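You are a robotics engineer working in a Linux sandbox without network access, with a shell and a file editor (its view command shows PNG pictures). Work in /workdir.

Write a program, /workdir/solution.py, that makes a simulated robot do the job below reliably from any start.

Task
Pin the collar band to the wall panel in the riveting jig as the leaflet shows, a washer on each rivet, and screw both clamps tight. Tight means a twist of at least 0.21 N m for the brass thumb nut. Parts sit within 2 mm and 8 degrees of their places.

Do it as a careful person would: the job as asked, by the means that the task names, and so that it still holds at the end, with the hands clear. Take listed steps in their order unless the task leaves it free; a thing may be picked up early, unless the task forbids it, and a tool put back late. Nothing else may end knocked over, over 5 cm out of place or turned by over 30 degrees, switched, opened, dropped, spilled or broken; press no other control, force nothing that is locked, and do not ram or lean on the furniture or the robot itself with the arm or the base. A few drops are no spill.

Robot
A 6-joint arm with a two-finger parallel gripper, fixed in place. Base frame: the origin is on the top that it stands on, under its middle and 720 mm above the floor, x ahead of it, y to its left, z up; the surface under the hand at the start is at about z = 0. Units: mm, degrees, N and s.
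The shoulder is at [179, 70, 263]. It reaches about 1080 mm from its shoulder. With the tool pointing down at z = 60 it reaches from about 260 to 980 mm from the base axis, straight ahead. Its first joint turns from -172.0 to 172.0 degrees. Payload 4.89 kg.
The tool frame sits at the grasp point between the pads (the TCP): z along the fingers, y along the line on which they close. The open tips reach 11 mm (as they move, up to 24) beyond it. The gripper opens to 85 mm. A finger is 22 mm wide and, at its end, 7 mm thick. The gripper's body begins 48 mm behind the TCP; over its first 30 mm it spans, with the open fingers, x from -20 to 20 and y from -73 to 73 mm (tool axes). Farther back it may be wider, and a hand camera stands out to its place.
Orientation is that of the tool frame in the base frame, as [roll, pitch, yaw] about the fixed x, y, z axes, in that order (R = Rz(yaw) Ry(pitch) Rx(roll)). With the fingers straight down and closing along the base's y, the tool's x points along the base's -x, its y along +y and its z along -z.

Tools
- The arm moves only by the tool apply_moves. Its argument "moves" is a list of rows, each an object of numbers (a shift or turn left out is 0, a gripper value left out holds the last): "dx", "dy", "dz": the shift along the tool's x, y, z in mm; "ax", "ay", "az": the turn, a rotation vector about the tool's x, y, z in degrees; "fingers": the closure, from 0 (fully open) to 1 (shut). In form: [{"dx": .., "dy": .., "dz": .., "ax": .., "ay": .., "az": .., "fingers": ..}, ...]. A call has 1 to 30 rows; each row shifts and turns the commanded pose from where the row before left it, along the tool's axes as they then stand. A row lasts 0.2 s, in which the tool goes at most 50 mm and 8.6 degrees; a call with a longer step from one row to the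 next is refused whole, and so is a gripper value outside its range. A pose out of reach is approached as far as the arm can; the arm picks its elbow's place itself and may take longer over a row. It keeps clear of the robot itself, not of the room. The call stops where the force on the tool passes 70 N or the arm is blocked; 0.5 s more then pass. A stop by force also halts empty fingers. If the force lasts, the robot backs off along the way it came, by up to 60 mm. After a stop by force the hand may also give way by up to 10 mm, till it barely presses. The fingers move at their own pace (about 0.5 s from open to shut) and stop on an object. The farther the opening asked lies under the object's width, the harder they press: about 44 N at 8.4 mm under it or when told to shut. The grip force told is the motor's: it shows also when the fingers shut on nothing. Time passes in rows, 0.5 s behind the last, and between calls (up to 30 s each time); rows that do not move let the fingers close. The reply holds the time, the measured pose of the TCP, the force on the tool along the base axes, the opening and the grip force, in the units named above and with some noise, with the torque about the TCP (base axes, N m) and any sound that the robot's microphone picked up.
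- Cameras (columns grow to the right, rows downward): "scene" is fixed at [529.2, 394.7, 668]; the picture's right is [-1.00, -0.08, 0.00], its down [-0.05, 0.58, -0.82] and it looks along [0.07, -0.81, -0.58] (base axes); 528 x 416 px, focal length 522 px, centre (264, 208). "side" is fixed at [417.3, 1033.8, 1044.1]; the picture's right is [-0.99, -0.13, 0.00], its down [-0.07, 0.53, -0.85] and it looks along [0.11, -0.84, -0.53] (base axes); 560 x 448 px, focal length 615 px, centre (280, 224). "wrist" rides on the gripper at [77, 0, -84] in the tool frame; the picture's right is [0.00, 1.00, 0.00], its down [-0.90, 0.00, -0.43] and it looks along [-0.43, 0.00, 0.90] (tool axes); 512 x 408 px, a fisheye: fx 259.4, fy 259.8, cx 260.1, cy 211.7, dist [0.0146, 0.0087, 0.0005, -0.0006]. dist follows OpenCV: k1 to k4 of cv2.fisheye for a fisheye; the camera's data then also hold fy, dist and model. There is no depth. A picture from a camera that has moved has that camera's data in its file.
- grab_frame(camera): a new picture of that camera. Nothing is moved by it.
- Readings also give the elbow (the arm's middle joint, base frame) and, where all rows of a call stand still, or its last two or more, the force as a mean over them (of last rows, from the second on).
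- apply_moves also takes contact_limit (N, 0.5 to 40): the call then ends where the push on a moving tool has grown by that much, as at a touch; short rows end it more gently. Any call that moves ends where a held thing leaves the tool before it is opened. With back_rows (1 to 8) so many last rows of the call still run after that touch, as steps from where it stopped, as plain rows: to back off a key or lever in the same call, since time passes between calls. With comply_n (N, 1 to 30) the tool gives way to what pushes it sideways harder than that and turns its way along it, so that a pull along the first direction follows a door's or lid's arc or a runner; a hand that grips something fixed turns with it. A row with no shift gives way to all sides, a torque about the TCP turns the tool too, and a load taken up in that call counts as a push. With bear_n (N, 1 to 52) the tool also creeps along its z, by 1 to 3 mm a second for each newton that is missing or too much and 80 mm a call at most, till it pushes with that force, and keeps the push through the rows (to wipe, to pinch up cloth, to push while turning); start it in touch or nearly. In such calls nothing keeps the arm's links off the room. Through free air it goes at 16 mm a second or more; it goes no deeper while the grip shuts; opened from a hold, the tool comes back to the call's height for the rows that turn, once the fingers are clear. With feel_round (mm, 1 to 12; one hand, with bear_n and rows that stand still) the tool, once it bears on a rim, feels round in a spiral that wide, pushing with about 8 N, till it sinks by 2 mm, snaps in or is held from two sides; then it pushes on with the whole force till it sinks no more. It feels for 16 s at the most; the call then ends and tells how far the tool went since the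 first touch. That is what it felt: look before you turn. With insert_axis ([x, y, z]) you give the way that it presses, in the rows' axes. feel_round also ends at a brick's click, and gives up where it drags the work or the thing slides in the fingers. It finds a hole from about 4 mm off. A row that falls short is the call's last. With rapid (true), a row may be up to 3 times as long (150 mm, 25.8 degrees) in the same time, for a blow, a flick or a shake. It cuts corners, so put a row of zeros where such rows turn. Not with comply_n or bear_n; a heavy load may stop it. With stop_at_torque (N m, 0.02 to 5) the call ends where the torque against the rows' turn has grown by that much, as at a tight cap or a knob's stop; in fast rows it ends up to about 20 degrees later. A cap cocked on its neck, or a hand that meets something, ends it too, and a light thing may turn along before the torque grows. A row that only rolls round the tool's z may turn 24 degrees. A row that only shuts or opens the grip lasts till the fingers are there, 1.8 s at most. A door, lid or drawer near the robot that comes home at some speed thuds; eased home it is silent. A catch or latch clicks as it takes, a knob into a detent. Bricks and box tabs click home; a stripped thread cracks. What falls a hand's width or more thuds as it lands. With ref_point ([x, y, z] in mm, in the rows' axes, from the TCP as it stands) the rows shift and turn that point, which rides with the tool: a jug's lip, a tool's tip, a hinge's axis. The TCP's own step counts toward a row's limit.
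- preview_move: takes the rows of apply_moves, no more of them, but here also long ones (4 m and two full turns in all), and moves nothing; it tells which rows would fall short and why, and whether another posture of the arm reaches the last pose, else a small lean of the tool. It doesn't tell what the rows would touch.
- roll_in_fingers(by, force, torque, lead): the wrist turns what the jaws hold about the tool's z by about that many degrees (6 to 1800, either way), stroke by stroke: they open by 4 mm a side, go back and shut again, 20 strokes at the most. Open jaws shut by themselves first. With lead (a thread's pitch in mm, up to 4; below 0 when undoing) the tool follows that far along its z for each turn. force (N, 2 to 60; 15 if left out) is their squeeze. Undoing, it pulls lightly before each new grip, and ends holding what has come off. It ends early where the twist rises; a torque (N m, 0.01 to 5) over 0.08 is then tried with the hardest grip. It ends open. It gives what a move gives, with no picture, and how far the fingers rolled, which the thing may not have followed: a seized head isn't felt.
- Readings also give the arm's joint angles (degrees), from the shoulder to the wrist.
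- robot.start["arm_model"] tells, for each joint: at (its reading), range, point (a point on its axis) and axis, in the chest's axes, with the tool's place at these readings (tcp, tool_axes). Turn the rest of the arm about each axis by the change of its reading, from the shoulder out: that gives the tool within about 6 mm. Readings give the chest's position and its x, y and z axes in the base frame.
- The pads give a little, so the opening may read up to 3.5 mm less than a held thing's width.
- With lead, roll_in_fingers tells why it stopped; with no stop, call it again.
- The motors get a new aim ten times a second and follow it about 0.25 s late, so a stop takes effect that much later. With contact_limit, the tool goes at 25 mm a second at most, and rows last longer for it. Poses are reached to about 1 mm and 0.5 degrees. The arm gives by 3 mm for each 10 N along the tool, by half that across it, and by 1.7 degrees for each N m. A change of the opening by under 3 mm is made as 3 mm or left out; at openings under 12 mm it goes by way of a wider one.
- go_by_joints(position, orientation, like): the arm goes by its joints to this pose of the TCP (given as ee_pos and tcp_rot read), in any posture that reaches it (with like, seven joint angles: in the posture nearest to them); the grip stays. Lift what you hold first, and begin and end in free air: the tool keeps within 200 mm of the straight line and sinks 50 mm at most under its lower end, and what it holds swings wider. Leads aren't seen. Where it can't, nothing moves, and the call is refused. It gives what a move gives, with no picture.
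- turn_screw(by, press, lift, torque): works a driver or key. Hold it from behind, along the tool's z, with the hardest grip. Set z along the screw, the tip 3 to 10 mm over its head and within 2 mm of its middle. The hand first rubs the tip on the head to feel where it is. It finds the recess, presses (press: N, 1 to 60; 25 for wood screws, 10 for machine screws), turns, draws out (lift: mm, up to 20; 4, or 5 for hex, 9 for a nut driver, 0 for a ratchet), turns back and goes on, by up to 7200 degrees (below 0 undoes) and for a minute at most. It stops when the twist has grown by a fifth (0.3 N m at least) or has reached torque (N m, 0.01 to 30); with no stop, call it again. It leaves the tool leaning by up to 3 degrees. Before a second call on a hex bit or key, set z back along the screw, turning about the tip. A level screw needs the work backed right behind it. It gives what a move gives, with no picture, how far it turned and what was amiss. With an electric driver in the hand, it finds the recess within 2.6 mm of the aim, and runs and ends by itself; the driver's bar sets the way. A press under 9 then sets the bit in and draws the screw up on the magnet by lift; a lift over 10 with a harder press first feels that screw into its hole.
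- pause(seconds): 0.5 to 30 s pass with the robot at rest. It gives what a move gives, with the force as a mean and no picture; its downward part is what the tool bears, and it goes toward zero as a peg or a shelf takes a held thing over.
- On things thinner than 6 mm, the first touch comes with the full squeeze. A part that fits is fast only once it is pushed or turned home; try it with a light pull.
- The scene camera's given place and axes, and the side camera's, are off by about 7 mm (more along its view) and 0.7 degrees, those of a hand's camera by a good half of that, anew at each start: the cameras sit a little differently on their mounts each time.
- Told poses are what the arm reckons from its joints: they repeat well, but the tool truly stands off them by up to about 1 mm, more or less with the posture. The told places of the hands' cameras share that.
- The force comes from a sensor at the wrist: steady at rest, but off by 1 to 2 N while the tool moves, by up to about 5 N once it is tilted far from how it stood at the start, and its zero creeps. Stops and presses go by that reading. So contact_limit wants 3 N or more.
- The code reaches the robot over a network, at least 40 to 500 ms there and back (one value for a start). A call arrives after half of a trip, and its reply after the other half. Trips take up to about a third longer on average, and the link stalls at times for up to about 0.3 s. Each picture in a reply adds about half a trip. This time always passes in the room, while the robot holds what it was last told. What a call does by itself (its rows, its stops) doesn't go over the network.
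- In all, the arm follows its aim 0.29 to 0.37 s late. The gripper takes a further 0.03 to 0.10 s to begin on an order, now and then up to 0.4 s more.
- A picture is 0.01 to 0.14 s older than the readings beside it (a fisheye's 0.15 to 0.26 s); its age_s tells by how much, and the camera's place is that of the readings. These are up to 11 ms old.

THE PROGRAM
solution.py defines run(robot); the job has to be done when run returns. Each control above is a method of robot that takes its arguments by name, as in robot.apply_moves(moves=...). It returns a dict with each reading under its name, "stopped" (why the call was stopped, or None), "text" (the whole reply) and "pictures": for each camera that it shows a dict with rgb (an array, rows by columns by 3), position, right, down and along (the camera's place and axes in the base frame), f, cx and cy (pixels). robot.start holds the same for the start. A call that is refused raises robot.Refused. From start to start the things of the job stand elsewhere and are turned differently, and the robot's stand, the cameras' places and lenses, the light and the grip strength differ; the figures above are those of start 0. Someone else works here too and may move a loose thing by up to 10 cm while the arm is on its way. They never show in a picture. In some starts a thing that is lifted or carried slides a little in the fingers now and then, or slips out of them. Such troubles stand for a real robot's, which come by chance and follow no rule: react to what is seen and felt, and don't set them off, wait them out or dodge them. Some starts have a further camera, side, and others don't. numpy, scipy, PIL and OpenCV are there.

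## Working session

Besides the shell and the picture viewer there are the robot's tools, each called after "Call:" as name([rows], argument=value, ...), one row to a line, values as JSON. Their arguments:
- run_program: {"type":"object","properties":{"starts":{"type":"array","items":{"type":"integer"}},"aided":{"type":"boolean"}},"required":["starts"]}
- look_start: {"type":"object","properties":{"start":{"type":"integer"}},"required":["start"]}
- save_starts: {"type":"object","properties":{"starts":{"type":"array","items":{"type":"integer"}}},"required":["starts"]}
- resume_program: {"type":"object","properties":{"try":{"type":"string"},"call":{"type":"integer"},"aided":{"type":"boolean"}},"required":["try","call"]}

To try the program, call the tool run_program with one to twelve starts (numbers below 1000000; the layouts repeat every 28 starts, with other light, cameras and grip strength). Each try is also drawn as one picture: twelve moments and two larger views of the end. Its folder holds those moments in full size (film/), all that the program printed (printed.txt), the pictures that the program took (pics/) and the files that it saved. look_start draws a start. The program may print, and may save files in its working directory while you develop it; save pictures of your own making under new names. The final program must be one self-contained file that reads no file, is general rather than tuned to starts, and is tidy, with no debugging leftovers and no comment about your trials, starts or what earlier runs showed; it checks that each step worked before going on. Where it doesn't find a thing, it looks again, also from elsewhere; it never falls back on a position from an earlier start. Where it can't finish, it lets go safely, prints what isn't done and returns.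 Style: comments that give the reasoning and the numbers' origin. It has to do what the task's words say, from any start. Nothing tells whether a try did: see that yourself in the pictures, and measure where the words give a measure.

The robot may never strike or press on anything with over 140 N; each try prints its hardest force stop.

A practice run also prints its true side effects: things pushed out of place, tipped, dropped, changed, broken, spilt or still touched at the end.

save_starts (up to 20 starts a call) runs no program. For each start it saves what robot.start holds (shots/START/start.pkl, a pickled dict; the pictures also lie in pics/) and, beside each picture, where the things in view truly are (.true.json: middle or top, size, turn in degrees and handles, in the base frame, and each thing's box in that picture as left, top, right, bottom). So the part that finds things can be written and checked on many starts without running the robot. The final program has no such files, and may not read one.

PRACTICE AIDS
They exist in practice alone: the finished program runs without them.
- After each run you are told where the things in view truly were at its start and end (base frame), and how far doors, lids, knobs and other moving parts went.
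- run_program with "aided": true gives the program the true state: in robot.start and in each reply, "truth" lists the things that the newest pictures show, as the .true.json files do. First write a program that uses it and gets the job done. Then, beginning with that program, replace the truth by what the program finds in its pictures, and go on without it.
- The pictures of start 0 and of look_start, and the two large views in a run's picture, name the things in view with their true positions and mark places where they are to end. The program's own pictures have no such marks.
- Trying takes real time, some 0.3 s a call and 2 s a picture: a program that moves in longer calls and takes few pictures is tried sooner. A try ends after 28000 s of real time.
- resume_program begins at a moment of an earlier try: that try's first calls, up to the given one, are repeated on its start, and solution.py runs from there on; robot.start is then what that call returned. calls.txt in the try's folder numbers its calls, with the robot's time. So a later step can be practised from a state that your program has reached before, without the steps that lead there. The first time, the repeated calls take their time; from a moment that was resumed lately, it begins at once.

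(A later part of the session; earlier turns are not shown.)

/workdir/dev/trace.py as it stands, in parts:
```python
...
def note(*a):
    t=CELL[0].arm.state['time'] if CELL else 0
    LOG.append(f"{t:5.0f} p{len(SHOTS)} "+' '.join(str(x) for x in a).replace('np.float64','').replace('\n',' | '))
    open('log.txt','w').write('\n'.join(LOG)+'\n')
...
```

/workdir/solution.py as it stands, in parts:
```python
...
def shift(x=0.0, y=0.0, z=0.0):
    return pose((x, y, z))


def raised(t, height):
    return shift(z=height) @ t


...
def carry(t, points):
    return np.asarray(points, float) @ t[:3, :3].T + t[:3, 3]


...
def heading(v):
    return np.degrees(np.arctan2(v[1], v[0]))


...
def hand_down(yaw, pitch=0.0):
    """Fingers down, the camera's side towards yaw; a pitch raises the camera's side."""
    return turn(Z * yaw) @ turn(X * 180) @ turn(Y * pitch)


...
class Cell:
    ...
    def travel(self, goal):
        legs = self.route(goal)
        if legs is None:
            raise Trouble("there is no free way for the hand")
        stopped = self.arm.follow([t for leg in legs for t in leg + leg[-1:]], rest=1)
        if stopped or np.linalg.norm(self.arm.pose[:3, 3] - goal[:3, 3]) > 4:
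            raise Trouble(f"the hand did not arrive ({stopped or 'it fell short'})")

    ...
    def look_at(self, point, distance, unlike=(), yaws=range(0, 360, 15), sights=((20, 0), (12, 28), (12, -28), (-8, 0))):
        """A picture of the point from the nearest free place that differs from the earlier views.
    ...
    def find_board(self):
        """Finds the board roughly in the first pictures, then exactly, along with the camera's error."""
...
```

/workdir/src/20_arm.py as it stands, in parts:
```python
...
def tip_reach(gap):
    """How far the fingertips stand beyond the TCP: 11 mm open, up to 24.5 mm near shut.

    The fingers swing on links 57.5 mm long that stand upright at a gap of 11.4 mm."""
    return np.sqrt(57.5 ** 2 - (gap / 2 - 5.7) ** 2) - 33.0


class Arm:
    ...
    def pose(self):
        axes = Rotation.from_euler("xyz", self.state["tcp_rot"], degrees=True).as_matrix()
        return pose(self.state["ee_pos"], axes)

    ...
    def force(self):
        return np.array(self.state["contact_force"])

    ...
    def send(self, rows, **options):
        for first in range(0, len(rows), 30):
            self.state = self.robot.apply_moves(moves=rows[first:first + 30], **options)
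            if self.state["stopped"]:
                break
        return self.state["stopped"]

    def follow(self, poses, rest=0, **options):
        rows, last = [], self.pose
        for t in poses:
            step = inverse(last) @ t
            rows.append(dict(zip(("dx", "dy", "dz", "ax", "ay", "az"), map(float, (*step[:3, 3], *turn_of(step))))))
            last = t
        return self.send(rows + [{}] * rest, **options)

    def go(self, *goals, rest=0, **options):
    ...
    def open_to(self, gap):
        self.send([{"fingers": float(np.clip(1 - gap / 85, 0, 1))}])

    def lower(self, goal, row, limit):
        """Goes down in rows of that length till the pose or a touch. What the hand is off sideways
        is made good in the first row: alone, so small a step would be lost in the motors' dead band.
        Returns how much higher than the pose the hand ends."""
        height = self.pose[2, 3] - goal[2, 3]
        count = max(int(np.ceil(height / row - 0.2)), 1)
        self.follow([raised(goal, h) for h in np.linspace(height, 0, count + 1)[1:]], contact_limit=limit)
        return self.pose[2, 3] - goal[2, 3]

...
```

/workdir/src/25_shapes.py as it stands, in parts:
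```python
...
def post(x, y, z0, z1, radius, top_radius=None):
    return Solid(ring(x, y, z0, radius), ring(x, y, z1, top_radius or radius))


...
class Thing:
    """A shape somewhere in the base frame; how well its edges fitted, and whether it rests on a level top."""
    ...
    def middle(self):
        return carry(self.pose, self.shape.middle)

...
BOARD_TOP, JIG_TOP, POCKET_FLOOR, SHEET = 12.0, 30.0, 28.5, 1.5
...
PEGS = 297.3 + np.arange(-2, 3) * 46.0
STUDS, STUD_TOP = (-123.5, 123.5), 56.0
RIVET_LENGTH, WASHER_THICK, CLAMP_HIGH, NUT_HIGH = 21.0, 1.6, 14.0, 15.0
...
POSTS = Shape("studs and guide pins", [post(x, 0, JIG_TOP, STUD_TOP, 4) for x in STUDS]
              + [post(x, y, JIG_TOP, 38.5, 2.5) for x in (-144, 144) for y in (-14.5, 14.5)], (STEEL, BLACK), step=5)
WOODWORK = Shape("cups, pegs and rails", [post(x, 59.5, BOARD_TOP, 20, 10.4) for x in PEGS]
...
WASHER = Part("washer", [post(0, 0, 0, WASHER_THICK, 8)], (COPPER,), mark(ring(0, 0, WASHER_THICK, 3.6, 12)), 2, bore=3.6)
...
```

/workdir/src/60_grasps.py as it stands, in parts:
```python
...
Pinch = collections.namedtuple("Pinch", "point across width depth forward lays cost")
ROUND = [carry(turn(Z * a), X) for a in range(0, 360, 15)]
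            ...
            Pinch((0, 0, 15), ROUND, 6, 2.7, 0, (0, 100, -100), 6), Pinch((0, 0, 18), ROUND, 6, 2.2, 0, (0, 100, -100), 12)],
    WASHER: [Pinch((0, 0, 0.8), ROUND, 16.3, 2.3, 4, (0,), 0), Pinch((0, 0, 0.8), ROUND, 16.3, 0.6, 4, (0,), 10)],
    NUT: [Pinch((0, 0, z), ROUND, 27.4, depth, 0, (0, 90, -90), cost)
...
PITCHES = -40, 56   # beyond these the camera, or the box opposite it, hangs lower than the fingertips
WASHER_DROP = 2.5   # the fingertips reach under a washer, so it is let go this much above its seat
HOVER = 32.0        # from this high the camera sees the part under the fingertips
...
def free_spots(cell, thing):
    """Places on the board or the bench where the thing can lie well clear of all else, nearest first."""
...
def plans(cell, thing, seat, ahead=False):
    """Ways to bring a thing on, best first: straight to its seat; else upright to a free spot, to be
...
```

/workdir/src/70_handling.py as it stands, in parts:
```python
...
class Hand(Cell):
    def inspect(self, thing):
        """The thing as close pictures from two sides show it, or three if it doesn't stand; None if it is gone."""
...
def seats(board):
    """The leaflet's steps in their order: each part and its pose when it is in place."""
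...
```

```bash
cd /workdir && python3 - <<'EOF'
p='src/25_shapes.py';s=open(p).read()
s=s.replace("STUDS, STUD_TOP = (-123.5, 123.5), 56.0","STUDS, STUD_TOP = (-123.0, 123.0), 55.0")
s=s.replace("[post(x, y, JIG_TOP, 38.5, 2.5) for x in (-144, 144) for y in (-14.5, 14.5)]","[post(x, y, JIG_TOP, 37, 2.5) for x in (-143.7, 143.7) for y in (-14.2, 14.2)]")
open(p,'w').write(s)
p='src/20_arm.py';s=open(p).read()
a=s.index("    def lower(self")
s=s[:a]+'''    def spare_turn(self, goal, points):
        """The goal with the present orientation, if turning would move these points of the tool frame
        by under 0.25 mm: each turn lands about 0.2 degrees off, so small ones only do harm."""
        kept = pose(axes=self.pose[:3, :3])
        kept = shift(*(carry(goal, points) - carry(kept, points)).mean(0)) @ kept
        return kept if np.abs(carry(kept, points) - carry(goal, points)).max() < 0.25 else goal

    def settle(self, goal, points):
        """Comes to within 0.3 mm sideways of a pose, and up to 4 mm over it, as judged at those points.

        Steps under 0.8 mm are lost in the motors' dead band, so each goes with a step down or up."""
        for height in (4.0, 2.7, 1.4, 0.1) * 2:
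            self.follow([self.spare_turn(raised(goal, height), points)])
            if np.linalg.norm((carry(self.pose, points) - carry(goal, points))[:, :2], axis=1).max() < 0.3:
                break

    def lower(self, goal, row, limit, points=((0, 0, 0), (20, 20, 40))):
        """Goes down in rows of that length till the pose or a touch; returns how much higher it ends."""
        goal = self.spare_turn(goal, points)
        height = self.pose[2, 3] - goal[2, 3]
        count = max(int(np.ceil(height / row - 0.2)), 1)
        self.follow([raised(goal, h) for h in np.linspace(height, 0, count + 1)[1:]], contact_limit=limit)
        return self.pose[2, 3] - goal[2, 3]

    def lift(self, height, row=8.0):
        start = self.pose
        return self.follow([raised(start, h) for h in np.linspace(0, height, int(height / row) + 2)[1:]])
'''
open(p,'w').write(s)
p='src/60_grasps.py';s=open(p).read()
s=s.replace("Pinch((0, 0, 0.8), ROUND, 16.3, 2.3, 4, (0,), 0)","Pinch((0, 0, 0.8), ROUND, 16.3, 5, 2, (0,), 0)").replace("WASHER_DROP = 2.5 ","WASHER_DROP = 5.5 ")
open(p,'w').write(s)
EOF
cat > dev/washer.py <<'EOF'


def run(robot):
    cell=Hand(robot);arm=cell.arm
    cell.survey=lambda: [v for v in [cell.look_at(carry(cell.board,(x,y,20)),250) for x,y in((300,-40),(300,120),(60,-60),(60,140))] if v]
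    cell.find_board()
    seat=seats(cell.board)[9][1]
    strategies=[(21,3,14.5,0),(21,10,14.5,0),(21,20,14.5,0),(21,10,0,0),(21,10,14.5,20),(25,10,13,0),(21,30,14.5,0),(21,5,0,0)]
    for w in range(2):
        th=cell.inspect([t for t in cell.loose if t.shape is WASHER and t.middle[2]>20][0])
        plan=next(plans(cell,th,seat))
        arm.open_to(25);cell.travel(raised(plan.hand,HOVER));arm.lower(raised(plan.hand,4),3,6);arm.lower(plan.hand,1,4);arm.open_to((13.5,0)[w])
        note('peg',plan.pinch.depth,arm.gap,arm.state['grasp_force'],arm.force);cell.loose.remove(th)
        arm.lift(30);note('up',arm.gap)
        spot=next(s for s in free_spots(cell,th) if s[2]>5)
        t=shift(*spot)@pose(axes=arm.pose[:3,:3])@shift(0,0,-tip_reach(16))
        cell.travel(raised(t,40));note('there',arm.gap);arm.lower(raised(t,1),3,5);arm.open_to(25);arm.lift(30)
        th=Thing(WASHER,shift(*spot));cell.loose.append(th)
        for pre,press,ask,pitch in strategies[w*4:w*4+4]:
            th=cell.inspect(th)
            if th is None: note('lost');break
            yaw=heading(t[:3,0])
            t=shift(*th.pose[:3,3])@hand_down(yaw,pitch)@shift(9 if pitch else 0,0,-tip_reach(pre))
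            arm.open_to(pre);cell.travel(raised(t,HOVER));arm.settle(raised(t,4),((0,0,24),))
            left=arm.lower(raised(t,-3),1,3);f0=arm.force[2]
            arm.send([dict(dz=max((press-f0)/2.6,0.9))]) if press>4 else None
            f1=arm.force[2];arm.open_to(ask)
            a=(pre,press,ask,pitch),'left',round(left-3,1),'F',f0,f1,'gap',arm.gap,arm.state['grasp_force'],arm.force
            s=arm.lift(40);g=arm.gap
            s2=arm.go(shift(60,0,0)@arm.pose,arm.pose)
            note(*a,'lifted',g,arm.gap,s,s2)
            arm.lower(raised(t,1),4,5);arm.open_to(25);arm.lift(30)
EOF
cat src/*.py dev/washer.py dev/trace.py > solution.py; sed -i 's/^    print(.seated.,/    print("\\n".join(l[:150] for l in LOG)) if len(LOG)<20 else print("seated",/' solution.py
```

```text
(no output)
```

Call:
run_program(starts=[16,18], aided=true)

```text
start 16: the program ran to its end; ended at 317 s after 172 calls; force stops 1, the hardest at 70 N; side effects: seam jig is still touched; picture: runs/013_start16/film.png
truly, at the start (base frame, mm): toothed wall panel middle [393.0, -142.0, 28.0], turned -90.0 degrees; lipped collar band middle [286.0, -142.0, 27.0], turned -90.0 degrees; flat-head rivet middle [196.0, -393.0, 23.0], turned 87.0 degrees; copper washer middle [290.0, -645.0, 25.0], turned -90.0 degrees; flat-head rivet middle [204.0, -769.0, 23.0], turned -21.0 degrees; copper washer middle [290.0, -691.0, 25.0], turned -90.0 degrees; flat-head rivet middle [266.0, -867.0, 11.0], turned 146.0 degrees; copper washer middle [290.0, -737.0, 25.0], turned -90.0 degrees; flat-head rivet middle [405.0, -632.0, 23.0], turned -155.0 degrees; copper washer middle [290.0, -783.0, 25.0], turned -90.0 degrees; flat-head rivet middle [430.0, -731.0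, 23.0], turned 42.0 degrees; copper washer middle [290.0, -829.0, 25.0], turned -90.0 degrees; strap clamp middle [463.0, -677.0, 18.0], turned 47.0 degrees; strap clamp middle [397.0, -820.0, 18.0], turned -22.0 degrees; brass thumb nut middle [234.0, -179.0, 20.0], turned -176.0 degrees; brass thumb nut middle [427.0, -579.0, 20.0], turned 163.0 degrees
truly, at the end (base frame, mm): toothed wall panel middle [393.0, -142.0, 28.0], turned -90.0 degrees; lipped collar band middle [286.0, -142.0, 27.0], turned -90.0 degrees; flat-head rivet middle [196.0, -393.0, 23.0], turned 87.0 degrees; copper washer middle [205.0, -654.0, 13.0], turned -90.0 degrees; flat-head rivet middle [204.0, -769.0, 23.0], turned -21.0 degrees; copper washer middle [290.0, -691.0, 25.0], turned -90.0 degrees; flat-head rivet middle [266.0, -867.0, 11.0], turned 146.0 degrees; copper washer middle [201.0, -579.0, 13.0], turned -85.0 degrees; flat-head rivet middle [405.0, -632.0, 23.0], turned -155.0 degrees; copper washer middle [290.0, -783.0, 25.0], turned -90.0 degrees; flat-head rivet middle [430.0, -731.0, 23.0], turned 42.0 degrees; copper washer middle [290.0, -829.0, 25.0], turned -90.0 degrees; strap clamp middle [463.0, -677.0, 18.0], turned 47.0 degrees; strap clamp middle [397.0, -820.0, 18.0], turned -22.0 degrees; brass thumb nut middle [234.0, -179.0, 20.0], turned -176.0 degrees; brass thumb nut middle [427.0, -579.0, 20.0], turned 163.0 degrees
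~~~~~~^^^^^^^^^^^^^^^^^^^^^^^^^^^^^^^^^^^^^^^^^
           ~~~~~~~~~~~~^^
Refused: row 1 steps farther than a row can; nothing moved

   64 p10 peg 5 16.8 18.1 [-0.2 -0.3  0.4]
   66 p10 up 16.8
   69 p10 there 16.8
   98 p12 (21, 3, 14.5, 0) left -0.3 F 0.6 0.6 gap 14.7 0.1 [ 0.2 -0.2  3. ] lifted 14.7 14.7 None None
  132 p14 (21, 10, 14.5, 0) left -0.2 F 0.8 7.4 gap 11.2 0.9 [ 0.   2.3 10.6] lifted 14.7 14.7 None None
  159 p16 (21, 20, 14.5, 0) left -0.1 F 0.8 16.5 gap 15.2 1.3 [-2.5  2.  20. ] lifted 14.7 14.7 None None
  193 p18 (21, 10, 0, 0) left -0.1 F 0.7 9.4 gap 0.0 24.5 [-0.1  1.3 11.9] lifted 0.0 0.0 stopped in row 4: the held thing left the tool; the commande
  215 p20 peg 5 17.3 34.8 [-0.1 -0.4  0.8]
  217 p20 up 17.3
  220 p20 there 17.3
  254 p22 (21, 10, 14.5, 20) left 0.7 F -0.3 9.3 gap 15.7 3.1 [-2.3  2.5  9.8] lifted 14.1 14.1 None None
  282 p24 (25, 10, 13, 0) left -0.3 F 1.1 8.2 gap 12.0 1.1 [-0.2  3.4 12.8] lifted 11.5 11.5 None None
  317 p26 (21, 30, 14.5, 0) left -0.3 F 0.8 27.2 gap 14.1 8.0 [ 1.6  5.2 28. ] lifted 14.7 14.7 stopped in row 5: the held thing left the tool; the co
  317 p26  ~~~~~~~~~~~^^^^^^^^^^^^^^^^^^^^^^^^^^^^^^^^^^^^^^^^^^^^^^^^^^^^^^^^^^^^^^^^^^^^^^^^^^^^^^^^^^^^^^^ |   File "solution.py", line 186, in fol

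start 18: the program ran to its end; ended at 343 s after 204 calls; force stops 0; side effects: none; picture: runs/013_start18/film.png
truly, at the start (base frame, mm): toothed wall panel middle [754.0, -743.0, 28.0], turned 135.0 degrees; lipped collar band middle [829.0, -667.0, 27.0], turned 135.0 degrees; flat-head rivet middle [325.0, -438.0, 11.0], turned 47.0 degrees; copper washer middle [470.0, -314.0, 25.0], turned 135.0 degrees; flat-head rivet middle [306.0, -387.0, 23.0], turned -155.0 degrees; copper washer middle [438.0, -282.0, 25.0], turned 135.0 degrees; flat-head rivet middle [632.0, -355.0, 23.0], turned 90.0 degrees; copper washer middle [405.0, -249.0, 25.0], turned 135.0 degrees; flat-head rivet middle [422.0, -215.0, 23.0], turned 138.0 degrees; copper washer middle [373.0, -217.0, 25.0], turned 135.0 degrees; flat-head rivet middle [270.0, -316.0, 23.0], turned 52.0 degrees; copper washer middle [340.0, -184.0, 25.0], turned 135.0 degrees; strap clamp middle [341.0, -348.0, 18.0], turned 64.0 degrees; strap clamp middle [223.0, -292.0, 18.0], turned -129.0 degrees; brass thumb nut middle [516.0, -613.0, 20.0], turned -42.0 degrees; brass thumb nut middle [557.0, -280.0, 20.0], turned -111.0 degrees
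truly, at the end (base frame, mm): toothed wall panel middle [754.0, -743.0, 28.0], turned 135.0 degrees; lipped collar band middle [829.0, -667.0, 27.0], turned 135.0 degrees; flat-head rivet middle [325.0, -438.0, 11.0], turned 47.0 degrees; copper washer middle [518.0, -236.0, 13.0], turned 146.0 degrees; flat-head rivet middle [306.0, -387.0, 23.0], turned -155.0 degrees; copper washer middle [462.0, -182.0, 13.0], turned 138.0 degrees; flat-head rivet middle [632.0, -355.0, 23.0], turned 90.0 degrees; copper washer middle [405.0, -249.0, 25.0], turned 135.0 degrees; flat-head rivet middle [422.0, -215.0, 23.0], turned 138.0 degrees; copper washer middle [373.0, -217.0, 25.0], turned 135.0 degrees; flat-head rivet middle [270.0, -316.0, 23.0], turned 52.0 degrees; copper washer middle [340.0, -184.0, 25.0], turned 135.0 degrees; strap clamp middle [341.0, -348.0, 18.0], turned 64.0 degrees; strap clamp middle [223.0, -292.0, 18.0], turned -129.0 degrees; brass thumb nut middle [516.0, -613.0, 20.0], turned -42.0 degrees; brass thumb nut middle [557.0, -281.0, 20.0], turned -111.0 degrees
   57 p10 peg 5 16.1 18.8 [ 0.4 -0.5  0.5]
   58 p10 up 16.1
   61 p10 there 16.1
   91 p12 (21, 3, 14.5, 0) left -0.1 F 0.2 0.2 gap 13.9 0.0 [ 0.  -0.8  3.2] lifted 14.3 14.3 None None
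  122 p14 (21, 10, 14.5, 0) left -0.3 F 0.9 8.1 gap 14.3 0.5 [-0.6 -1.5 12.7] lifted 14.3 14.3 None None
  154 p16 (21, 20, 14.5, 0) left -0.0 F 0.8 18.3 gap 12.1 2.9 [-4.   2.8 22.8] lifted 14.3 14.3 stopped in row 4: the held thing left the tool; the co
  183 p18 (21, 10, 0, 0) left -0.1 F 0.4 10.7 gap 0.0 7.2 [ 0.   0.7 13.2] lifted 0.0 0.0 stopped in row 4: the held thing left the tool; the commande
  204 p20 peg 5 16.7 40.0 [ 0.3 -0.4  0.7]
  206 p20 up 16.7
  209 p20 there 16.7
  242 p22 (21, 10, 14.5, 20) left 0.4 F 0.6 8.7 gap 15.2 0.7 [-1.  -0.8 12.8] lifted 14.9 14.9 None None
  274 p24 (25, 10, 13, 0) left -0.2 F 1.0 9.1 gap 13.6 0.1 [-0.5  0.7 13.9] lifted 13.3 13.3 None None
  307 p26 (21, 30, 14.5, 0) left -0.2 F 0.6 32.4 gap 12.4 5.0 [-4.6  2.6 34.3] lifted 14.9 14.9 stopped in row 5: the held thing left the tool; the co
  338 p28 (21, 5, 0, 0) left -0.1 F 1.1 3.9 gap 0.0 30.0 [-1.5  1.7  9.6] lifted 0.0 0.0 stopped in row 3: the held thing left the tool; the commanded
```

```bash
cd /workdir && ls -la . src dev && wc -l src/*.py && cat src/10_base.py src/20_arm.py
```

```text
.:
total 128
drwxr-xr-x  9 agent agent  4096 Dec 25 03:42 .
drwxr-xr-x 22 root  root   4096 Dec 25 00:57 ..
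-rwxr-xr-x  1 agent agent   176 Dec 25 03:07 build.sh
drwxr-xr-x  2 agent agent  4096 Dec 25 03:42 dev
drwxr-xr-x  2 agent agent  4096 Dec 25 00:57 pics
drwxr-xr-x 27 agent agent  4096 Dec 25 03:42 runs
drwxr-xr-x 30 agent agent  4096 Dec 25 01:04 shots
-rw-r--r--  1 agent agent 77307 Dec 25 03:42 solution.py
drwxr-xr-x  2 agent agent  4096 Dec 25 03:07 src
drwxr-xr-x  3 agent agent  4096 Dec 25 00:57 start0
-rw-r--r--  1 agent agent   496 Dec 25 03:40 tmp.py
-rw-r--r--  1 agent agent   794 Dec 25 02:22 tmp2.py
drwxr-xr-x  2 agent agent  4096 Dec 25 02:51 v

dev:
total 52
drwxr-xr-x 2 agent agent 4096 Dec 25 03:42 .
drwxr-xr-x 9 agent agent 4096 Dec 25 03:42 ..
-rw-r--r-- 1 agent agent  807 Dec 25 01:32 cal008.pkl
-rw-r--r-- 1 agent agent 2333 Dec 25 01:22 collect.py
-rw-r--r-- 1 agent agent 1971 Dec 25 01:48 collect2.py
-rw-r--r-- 1 agent agent 1423 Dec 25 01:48 fake.py
-rw-r--r-- 1 agent agent 3989 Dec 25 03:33 lib.py
-rw-r--r-- 1 agent agent 3088 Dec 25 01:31 meas.py
-rw-r--r-- 1 agent agent 1504 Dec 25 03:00 plantest.py
-rw-r--r-- 1 agent agent  381 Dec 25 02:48 seats.py
-rw-r--r-- 1 agent agent 2059 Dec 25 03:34 touch.py
-rw-r--r-- 1 agent agent 1207 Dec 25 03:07 trace.py
-rw-r--r-- 1 agent agent 1994 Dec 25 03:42 washer.py

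src:
total 104
drwxr-xr-x 2 agent agent  4096 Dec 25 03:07 .
drwxr-xr-x 9 agent agent  4096 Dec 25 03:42 ..
-rw-r--r-- 1 agent agent  2051 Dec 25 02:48 10_base.py
-rw-r--r-- 1 agent agent  7123 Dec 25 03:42 20_arm.py
-rw-r--r-- 1 agent agent 13062 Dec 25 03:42 25_shapes.py
-rw-r--r-- 1 agent agent  3703 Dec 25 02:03 30_view.py
-rw-r--r-- 1 agent agent  4259 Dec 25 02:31 35_fit.py
-rw-r--r-- 1 agent agent  2314 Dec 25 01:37 40_board.py
-rw-r--r-- 1 agent agent 14336 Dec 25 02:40 45_parts.py
-rw-r--r-- 1 agent agent  8553 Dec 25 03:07 50_cell.py
-rw-r--r-- 1 agent agent  9580 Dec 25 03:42 60_grasps.py
-rw-r--r-- 1 agent agent  9066 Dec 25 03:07 70_handling.py
   84 src/10_base.py
  142 src/20_arm.py
  237 src/25_shapes.py
   73 src/30_view.py
   72 src/35_fit.py
   43 src/40_board.py
  244 src/45_parts.py
  157 src/50_cell.py
  165 src/60_grasps.py
  190 src/70_handling.py
 1407 total
import collections
import functools
import itertools

import cv2
import numpy as np
from scipy import ndimage
from scipy.optimize import least_squares
from scipy.spatial import cKDTree
from scipy.spatial.transform import Rotation


# ---------------------------------------------------------------------------
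# Geometry. Millimetres and degrees; a pose is a 4 x 4 matrix.
# ---------------------------------------------------------------------------

X, Y, Z = np.eye(3)


def unit(v):
    return v / np.maximum(np.linalg.norm(v, axis=-1, keepdims=True), 1e-9)


def pose(position=(0, 0, 0), axes=np.eye(3)):
    result = np.eye(4)
    result[:3, :3], result[:3, 3] = axes, position
    return result


def shift(x=0.0, y=0.0, z=0.0):
    return pose((x, y, z))


def raised(t, height):
    return shift(z=height) @ t


def turn(vector):
    """The pose that turns by this rotation vector."""
    return pose(axes=cv2.Rodrigues(np.radians(np.asarray(vector, float)))[0])


def turn_of(t):
    return Rotation.from_matrix(t[:3, :3]).as_rotvec(degrees=True)


def nudge(six):
    """The pose given by a shift and a rotation vector."""
    return shift(*six[:3]) @ turn(six[3:])


def inverse(t):
    return pose(-t[:3, :3].T @ t[:3, 3], t[:3, :3].T)


def carry(t, points):
    return np.asarray(points, float) @ t[:3, :3].T + t[:3, 3]


def angle(a, b):
    return np.degrees(np.arccos(np.clip(np.dot(unit(a), unit(b)), -1, 1)))


def heading(v):
    return np.degrees(np.arctan2(v[1], v[0]))


def wrap(degrees):
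    return (degrees + 180) % 360 - 180


def bend(a, b):
    """The shortest turn that takes direction a to direction b."""
    axis = np.cross(a, b)
    return turn(unit(axis if np.linalg.norm(axis) > 1e-9 else np.cross(a, X + 2 * Y)) * angle(a, b))


def hand_down(yaw, pitch=0.0):
    """Fingers down, the camera's side towards yaw; a pitch raises the camera's side."""
    return turn(Z * yaw) @ turn(X * 180) @ turn(Y * pitch)


class Trouble(Exception):
    """A step did not go as planned; the text says what was seen or felt."""


# ---------------------------------------------------------------------------
# The arm
# ---------------------------------------------------------------------------

def tip_reach(gap):
    """How far the fingertips stand beyond the TCP: 11 mm open, up to 24.5 mm near shut.

    The fingers swing on links 57.5 mm long that stand upright at a gap of 11.4 mm."""
    return np.sqrt(57.5 ** 2 - (gap / 2 - 5.7) ** 2) - 33.0


class Arm:
    """Kinematics and motion. Every move starts from the measured pose, so errors don't add up."""

    ROW_MM, ROW_DEG = 45.0, 8.0   # a row may take 50 mm and 8.6 degrees

    def __init__(self, robot):
        self.robot, self.state = robot, robot.start
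        model = robot.start["arm_model"]
        points = np.array(model["point"])
        self.hub = points[0] + robot.start["chest position"]
        self.upper = np.linalg.norm(np.cross(points[3] - points[1], model["axis"][1]))
        self.fore = np.linalg.norm(np.cross(points[4] - points[3], model["axis"][1]))
        self.side = (points[5] - points[0]) @ model["axis"][1]
        self.knuckle = abs((points[6] - points[5]) @ model["axis"][5])
        self.length = abs((model["tcp"] - points[5]) @ model["axis"][6])
        self.limits = np.delete(np.array(model["range"]), 2, axis=0)   # the third entry is no joint

    @property
    def pose(self):
        axes = Rotation.from_euler("xyz", self.state["tcp_rot"], degrees=True).as_matrix()
        return pose(self.state["ee_pos"], axes)

    @property
    def gap(self):
        return self.state["finger_gap"]

    @property
    def force(self):
        return np.array(self.state["contact_force"])

    def solve(self, t, spare=6.0):
        """Joint angles and joint places for a tool pose, in the posture of the start.

        None if the arm would be within spare mm of full stretch or a joint near its stop."""
        wrist = t[:3, 3] - self.length * t[:3, 2] - self.hub
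        radius = np.hypot(wrist[0], wrist[1])
        if radius < self.side + 30:
            return None
        swing = np.arctan2(wrist[1], wrist[0]) - np.arcsin(self.side / radius)
        out, left = np.array([np.cos(swing), np.sin(swing), 0]), np.array([-np.sin(swing), np.cos(swing), 0])
        link = unit(np.cross(t[:3, 2], left))
        r, h = (wrist - self.knuckle * link) @ out, (wrist - self.knuckle * link)[2]
        span = np.hypot(r, h)
        if not abs(self.upper - self.fore) < span < self.upper + self.fore - spare:
            return None
        elbow = np.arccos((span ** 2 - self.upper ** 2 - self.fore ** 2) / (2 * self.upper * self.fore))
        lift = np.arctan2(r, h) - np.arctan2(self.fore * np.sin(elbow), self.upper + self.fore * np.cos(elbow))
        nod = lift + elbow + np.arctan2(link[2], link @ out)
        roll = np.arctan2(t[:3, 2] @ np.cross(t[:3, 0], link), -link @ t[:3, 0])
        q = np.degrees([swing, lift, elbow, nod, np.arccos(t[:3, 2] @ left), roll])
        if np.any(q < self.limits[:, 0] + spare / 3) or np.any(q > self.limits[:, 1] - spare / 3):
            return None
        crook = self.upper * (np.sin(lift) * out + np.cos(lift) * Z)   # the upper arm runs 150 mm beside it
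        places = [crook + 150 * left, crook, r * out + h * Z, wrist - self.knuckle * link, wrist]
        return q, np.array(places) + self.hub

    def path(self, start, goal, spare=2.0):
        """Row-sized poses along a straight line, rolling the way that the last joint allows."""
        leans = [turn_of(bend(-Z, t[:3, 2])) for t in (start, goal)]
        yaws = [heading((turn(-lean) @ t)[:3, 0]) for lean, t in zip(leans, (start, goal))]
        short = wrap(yaws[1] - yaws[0])
        for spin in (short, short - np.copysign(360, short)):
            turning = abs(spin) + np.linalg.norm(leans[1] - leans[0])
            count = int(max(np.linalg.norm(goal[:3, 3] - start[:3, 3]) / self.ROW_MM, turning / self.ROW_DEG)) + 1
            poses = [shift(*(start[:3, 3] + k * (goal[:3, 3] - start[:3, 3])))
                     @ turn(leans[0] + k * (leans[1] - leans[0])) @ hand_down(yaws[0] + k * spin)
                     for k in np.arange(1, count + 1) / count]
            solved = [self.solve(t, spare) for t in poses]
            if all(solved):
                first = self.solve(start, 0)
                rolls = [s[0][5] for s in ([first] if first else []) + solved]
                if np.abs(np.diff(rolls)).max(initial=0) < 90:
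                    return poses
        return None

    def send(self, rows, **options):
        for first in range(0, len(rows), 30):
            self.state = self.robot.apply_moves(moves=rows[first:first + 30], **options)
            if self.state["stopped"]:
                break
        return self.state["stopped"]

    def follow(self, poses, rest=0, **options):
        rows, last = [], self.pose
        for t in poses:
            step = inverse(last) @ t
            rows.append(dict(zip(("dx", "dy", "dz", "ax", "ay", "az"), map(float, (*step[:3, 3], *turn_of(step))))))
            last = t
        return self.send(rows + [{}] * rest, **options)

    def go(self, *goals, rest=0, **options):
        poses = []
        for goal in goals:
            leg = self.path(poses[-1] if poses else self.pose, goal)
            if leg is None:
                raise Trouble("the arm can't reach the way there")
            poses += leg
        return self.follow(poses, rest, **options)

    def open_to(self, gap):
        self.send([{"fingers": float(np.clip(1 - gap / 85, 0, 1))}])

    def spare_turn(self, goal, points):
        """The goal with the present orientation, if turning would move these points of the tool frame
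        by under 0.25 mm: each turn lands about 0.2 degrees off, so small ones only do harm."""
        kept = pose(axes=self.pose[:3, :3])
        kept = shift(*(carry(goal, points) - carry(kept, points)).mean(0)) @ kept
        return kept if np.abs(carry(kept, points) - carry(goal, points)).max() < 0.25 else goal

    def settle(self, goal, points):
        """Comes to within 0.3 mm sideways of a pose, and up to 4 mm over it, as judged at those points.

        Steps under 0.8 mm are lost in the motors' dead band, so each goes with a step down or up."""
        for height in (4.0, 2.7, 1.4, 0.1) * 2:
            self.follow([self.spare_turn(raised(goal, height), points)])
            if np.linalg.norm((carry(self.pose, points) - carry(goal, points))[:, :2], axis=1).max() < 0.3:
                break

    def lower(self, goal, row, limit, points=((0, 0, 0), (20, 20, 40))):
        """Goes down in rows of that length till the pose or a touch; returns how much higher it ends."""
        goal = self.spare_turn(goal, points)
        height = self.pose[2, 3] - goal[2, 3]
        count = max(int(np.ceil(height / row - 0.2)), 1)
        self.follow([raised(goal, h) for h in np.linspace(height, 0, count + 1)[1:]], contact_limit=limit)
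        return self.pose[2, 3] - goal[2, 3]

    def lift(self, height, row=8.0):
        start = self.pose
        return self.follow([raised(start, h) for h in np.linspace(0, height, int(height / row) + 2)[1:]])
```

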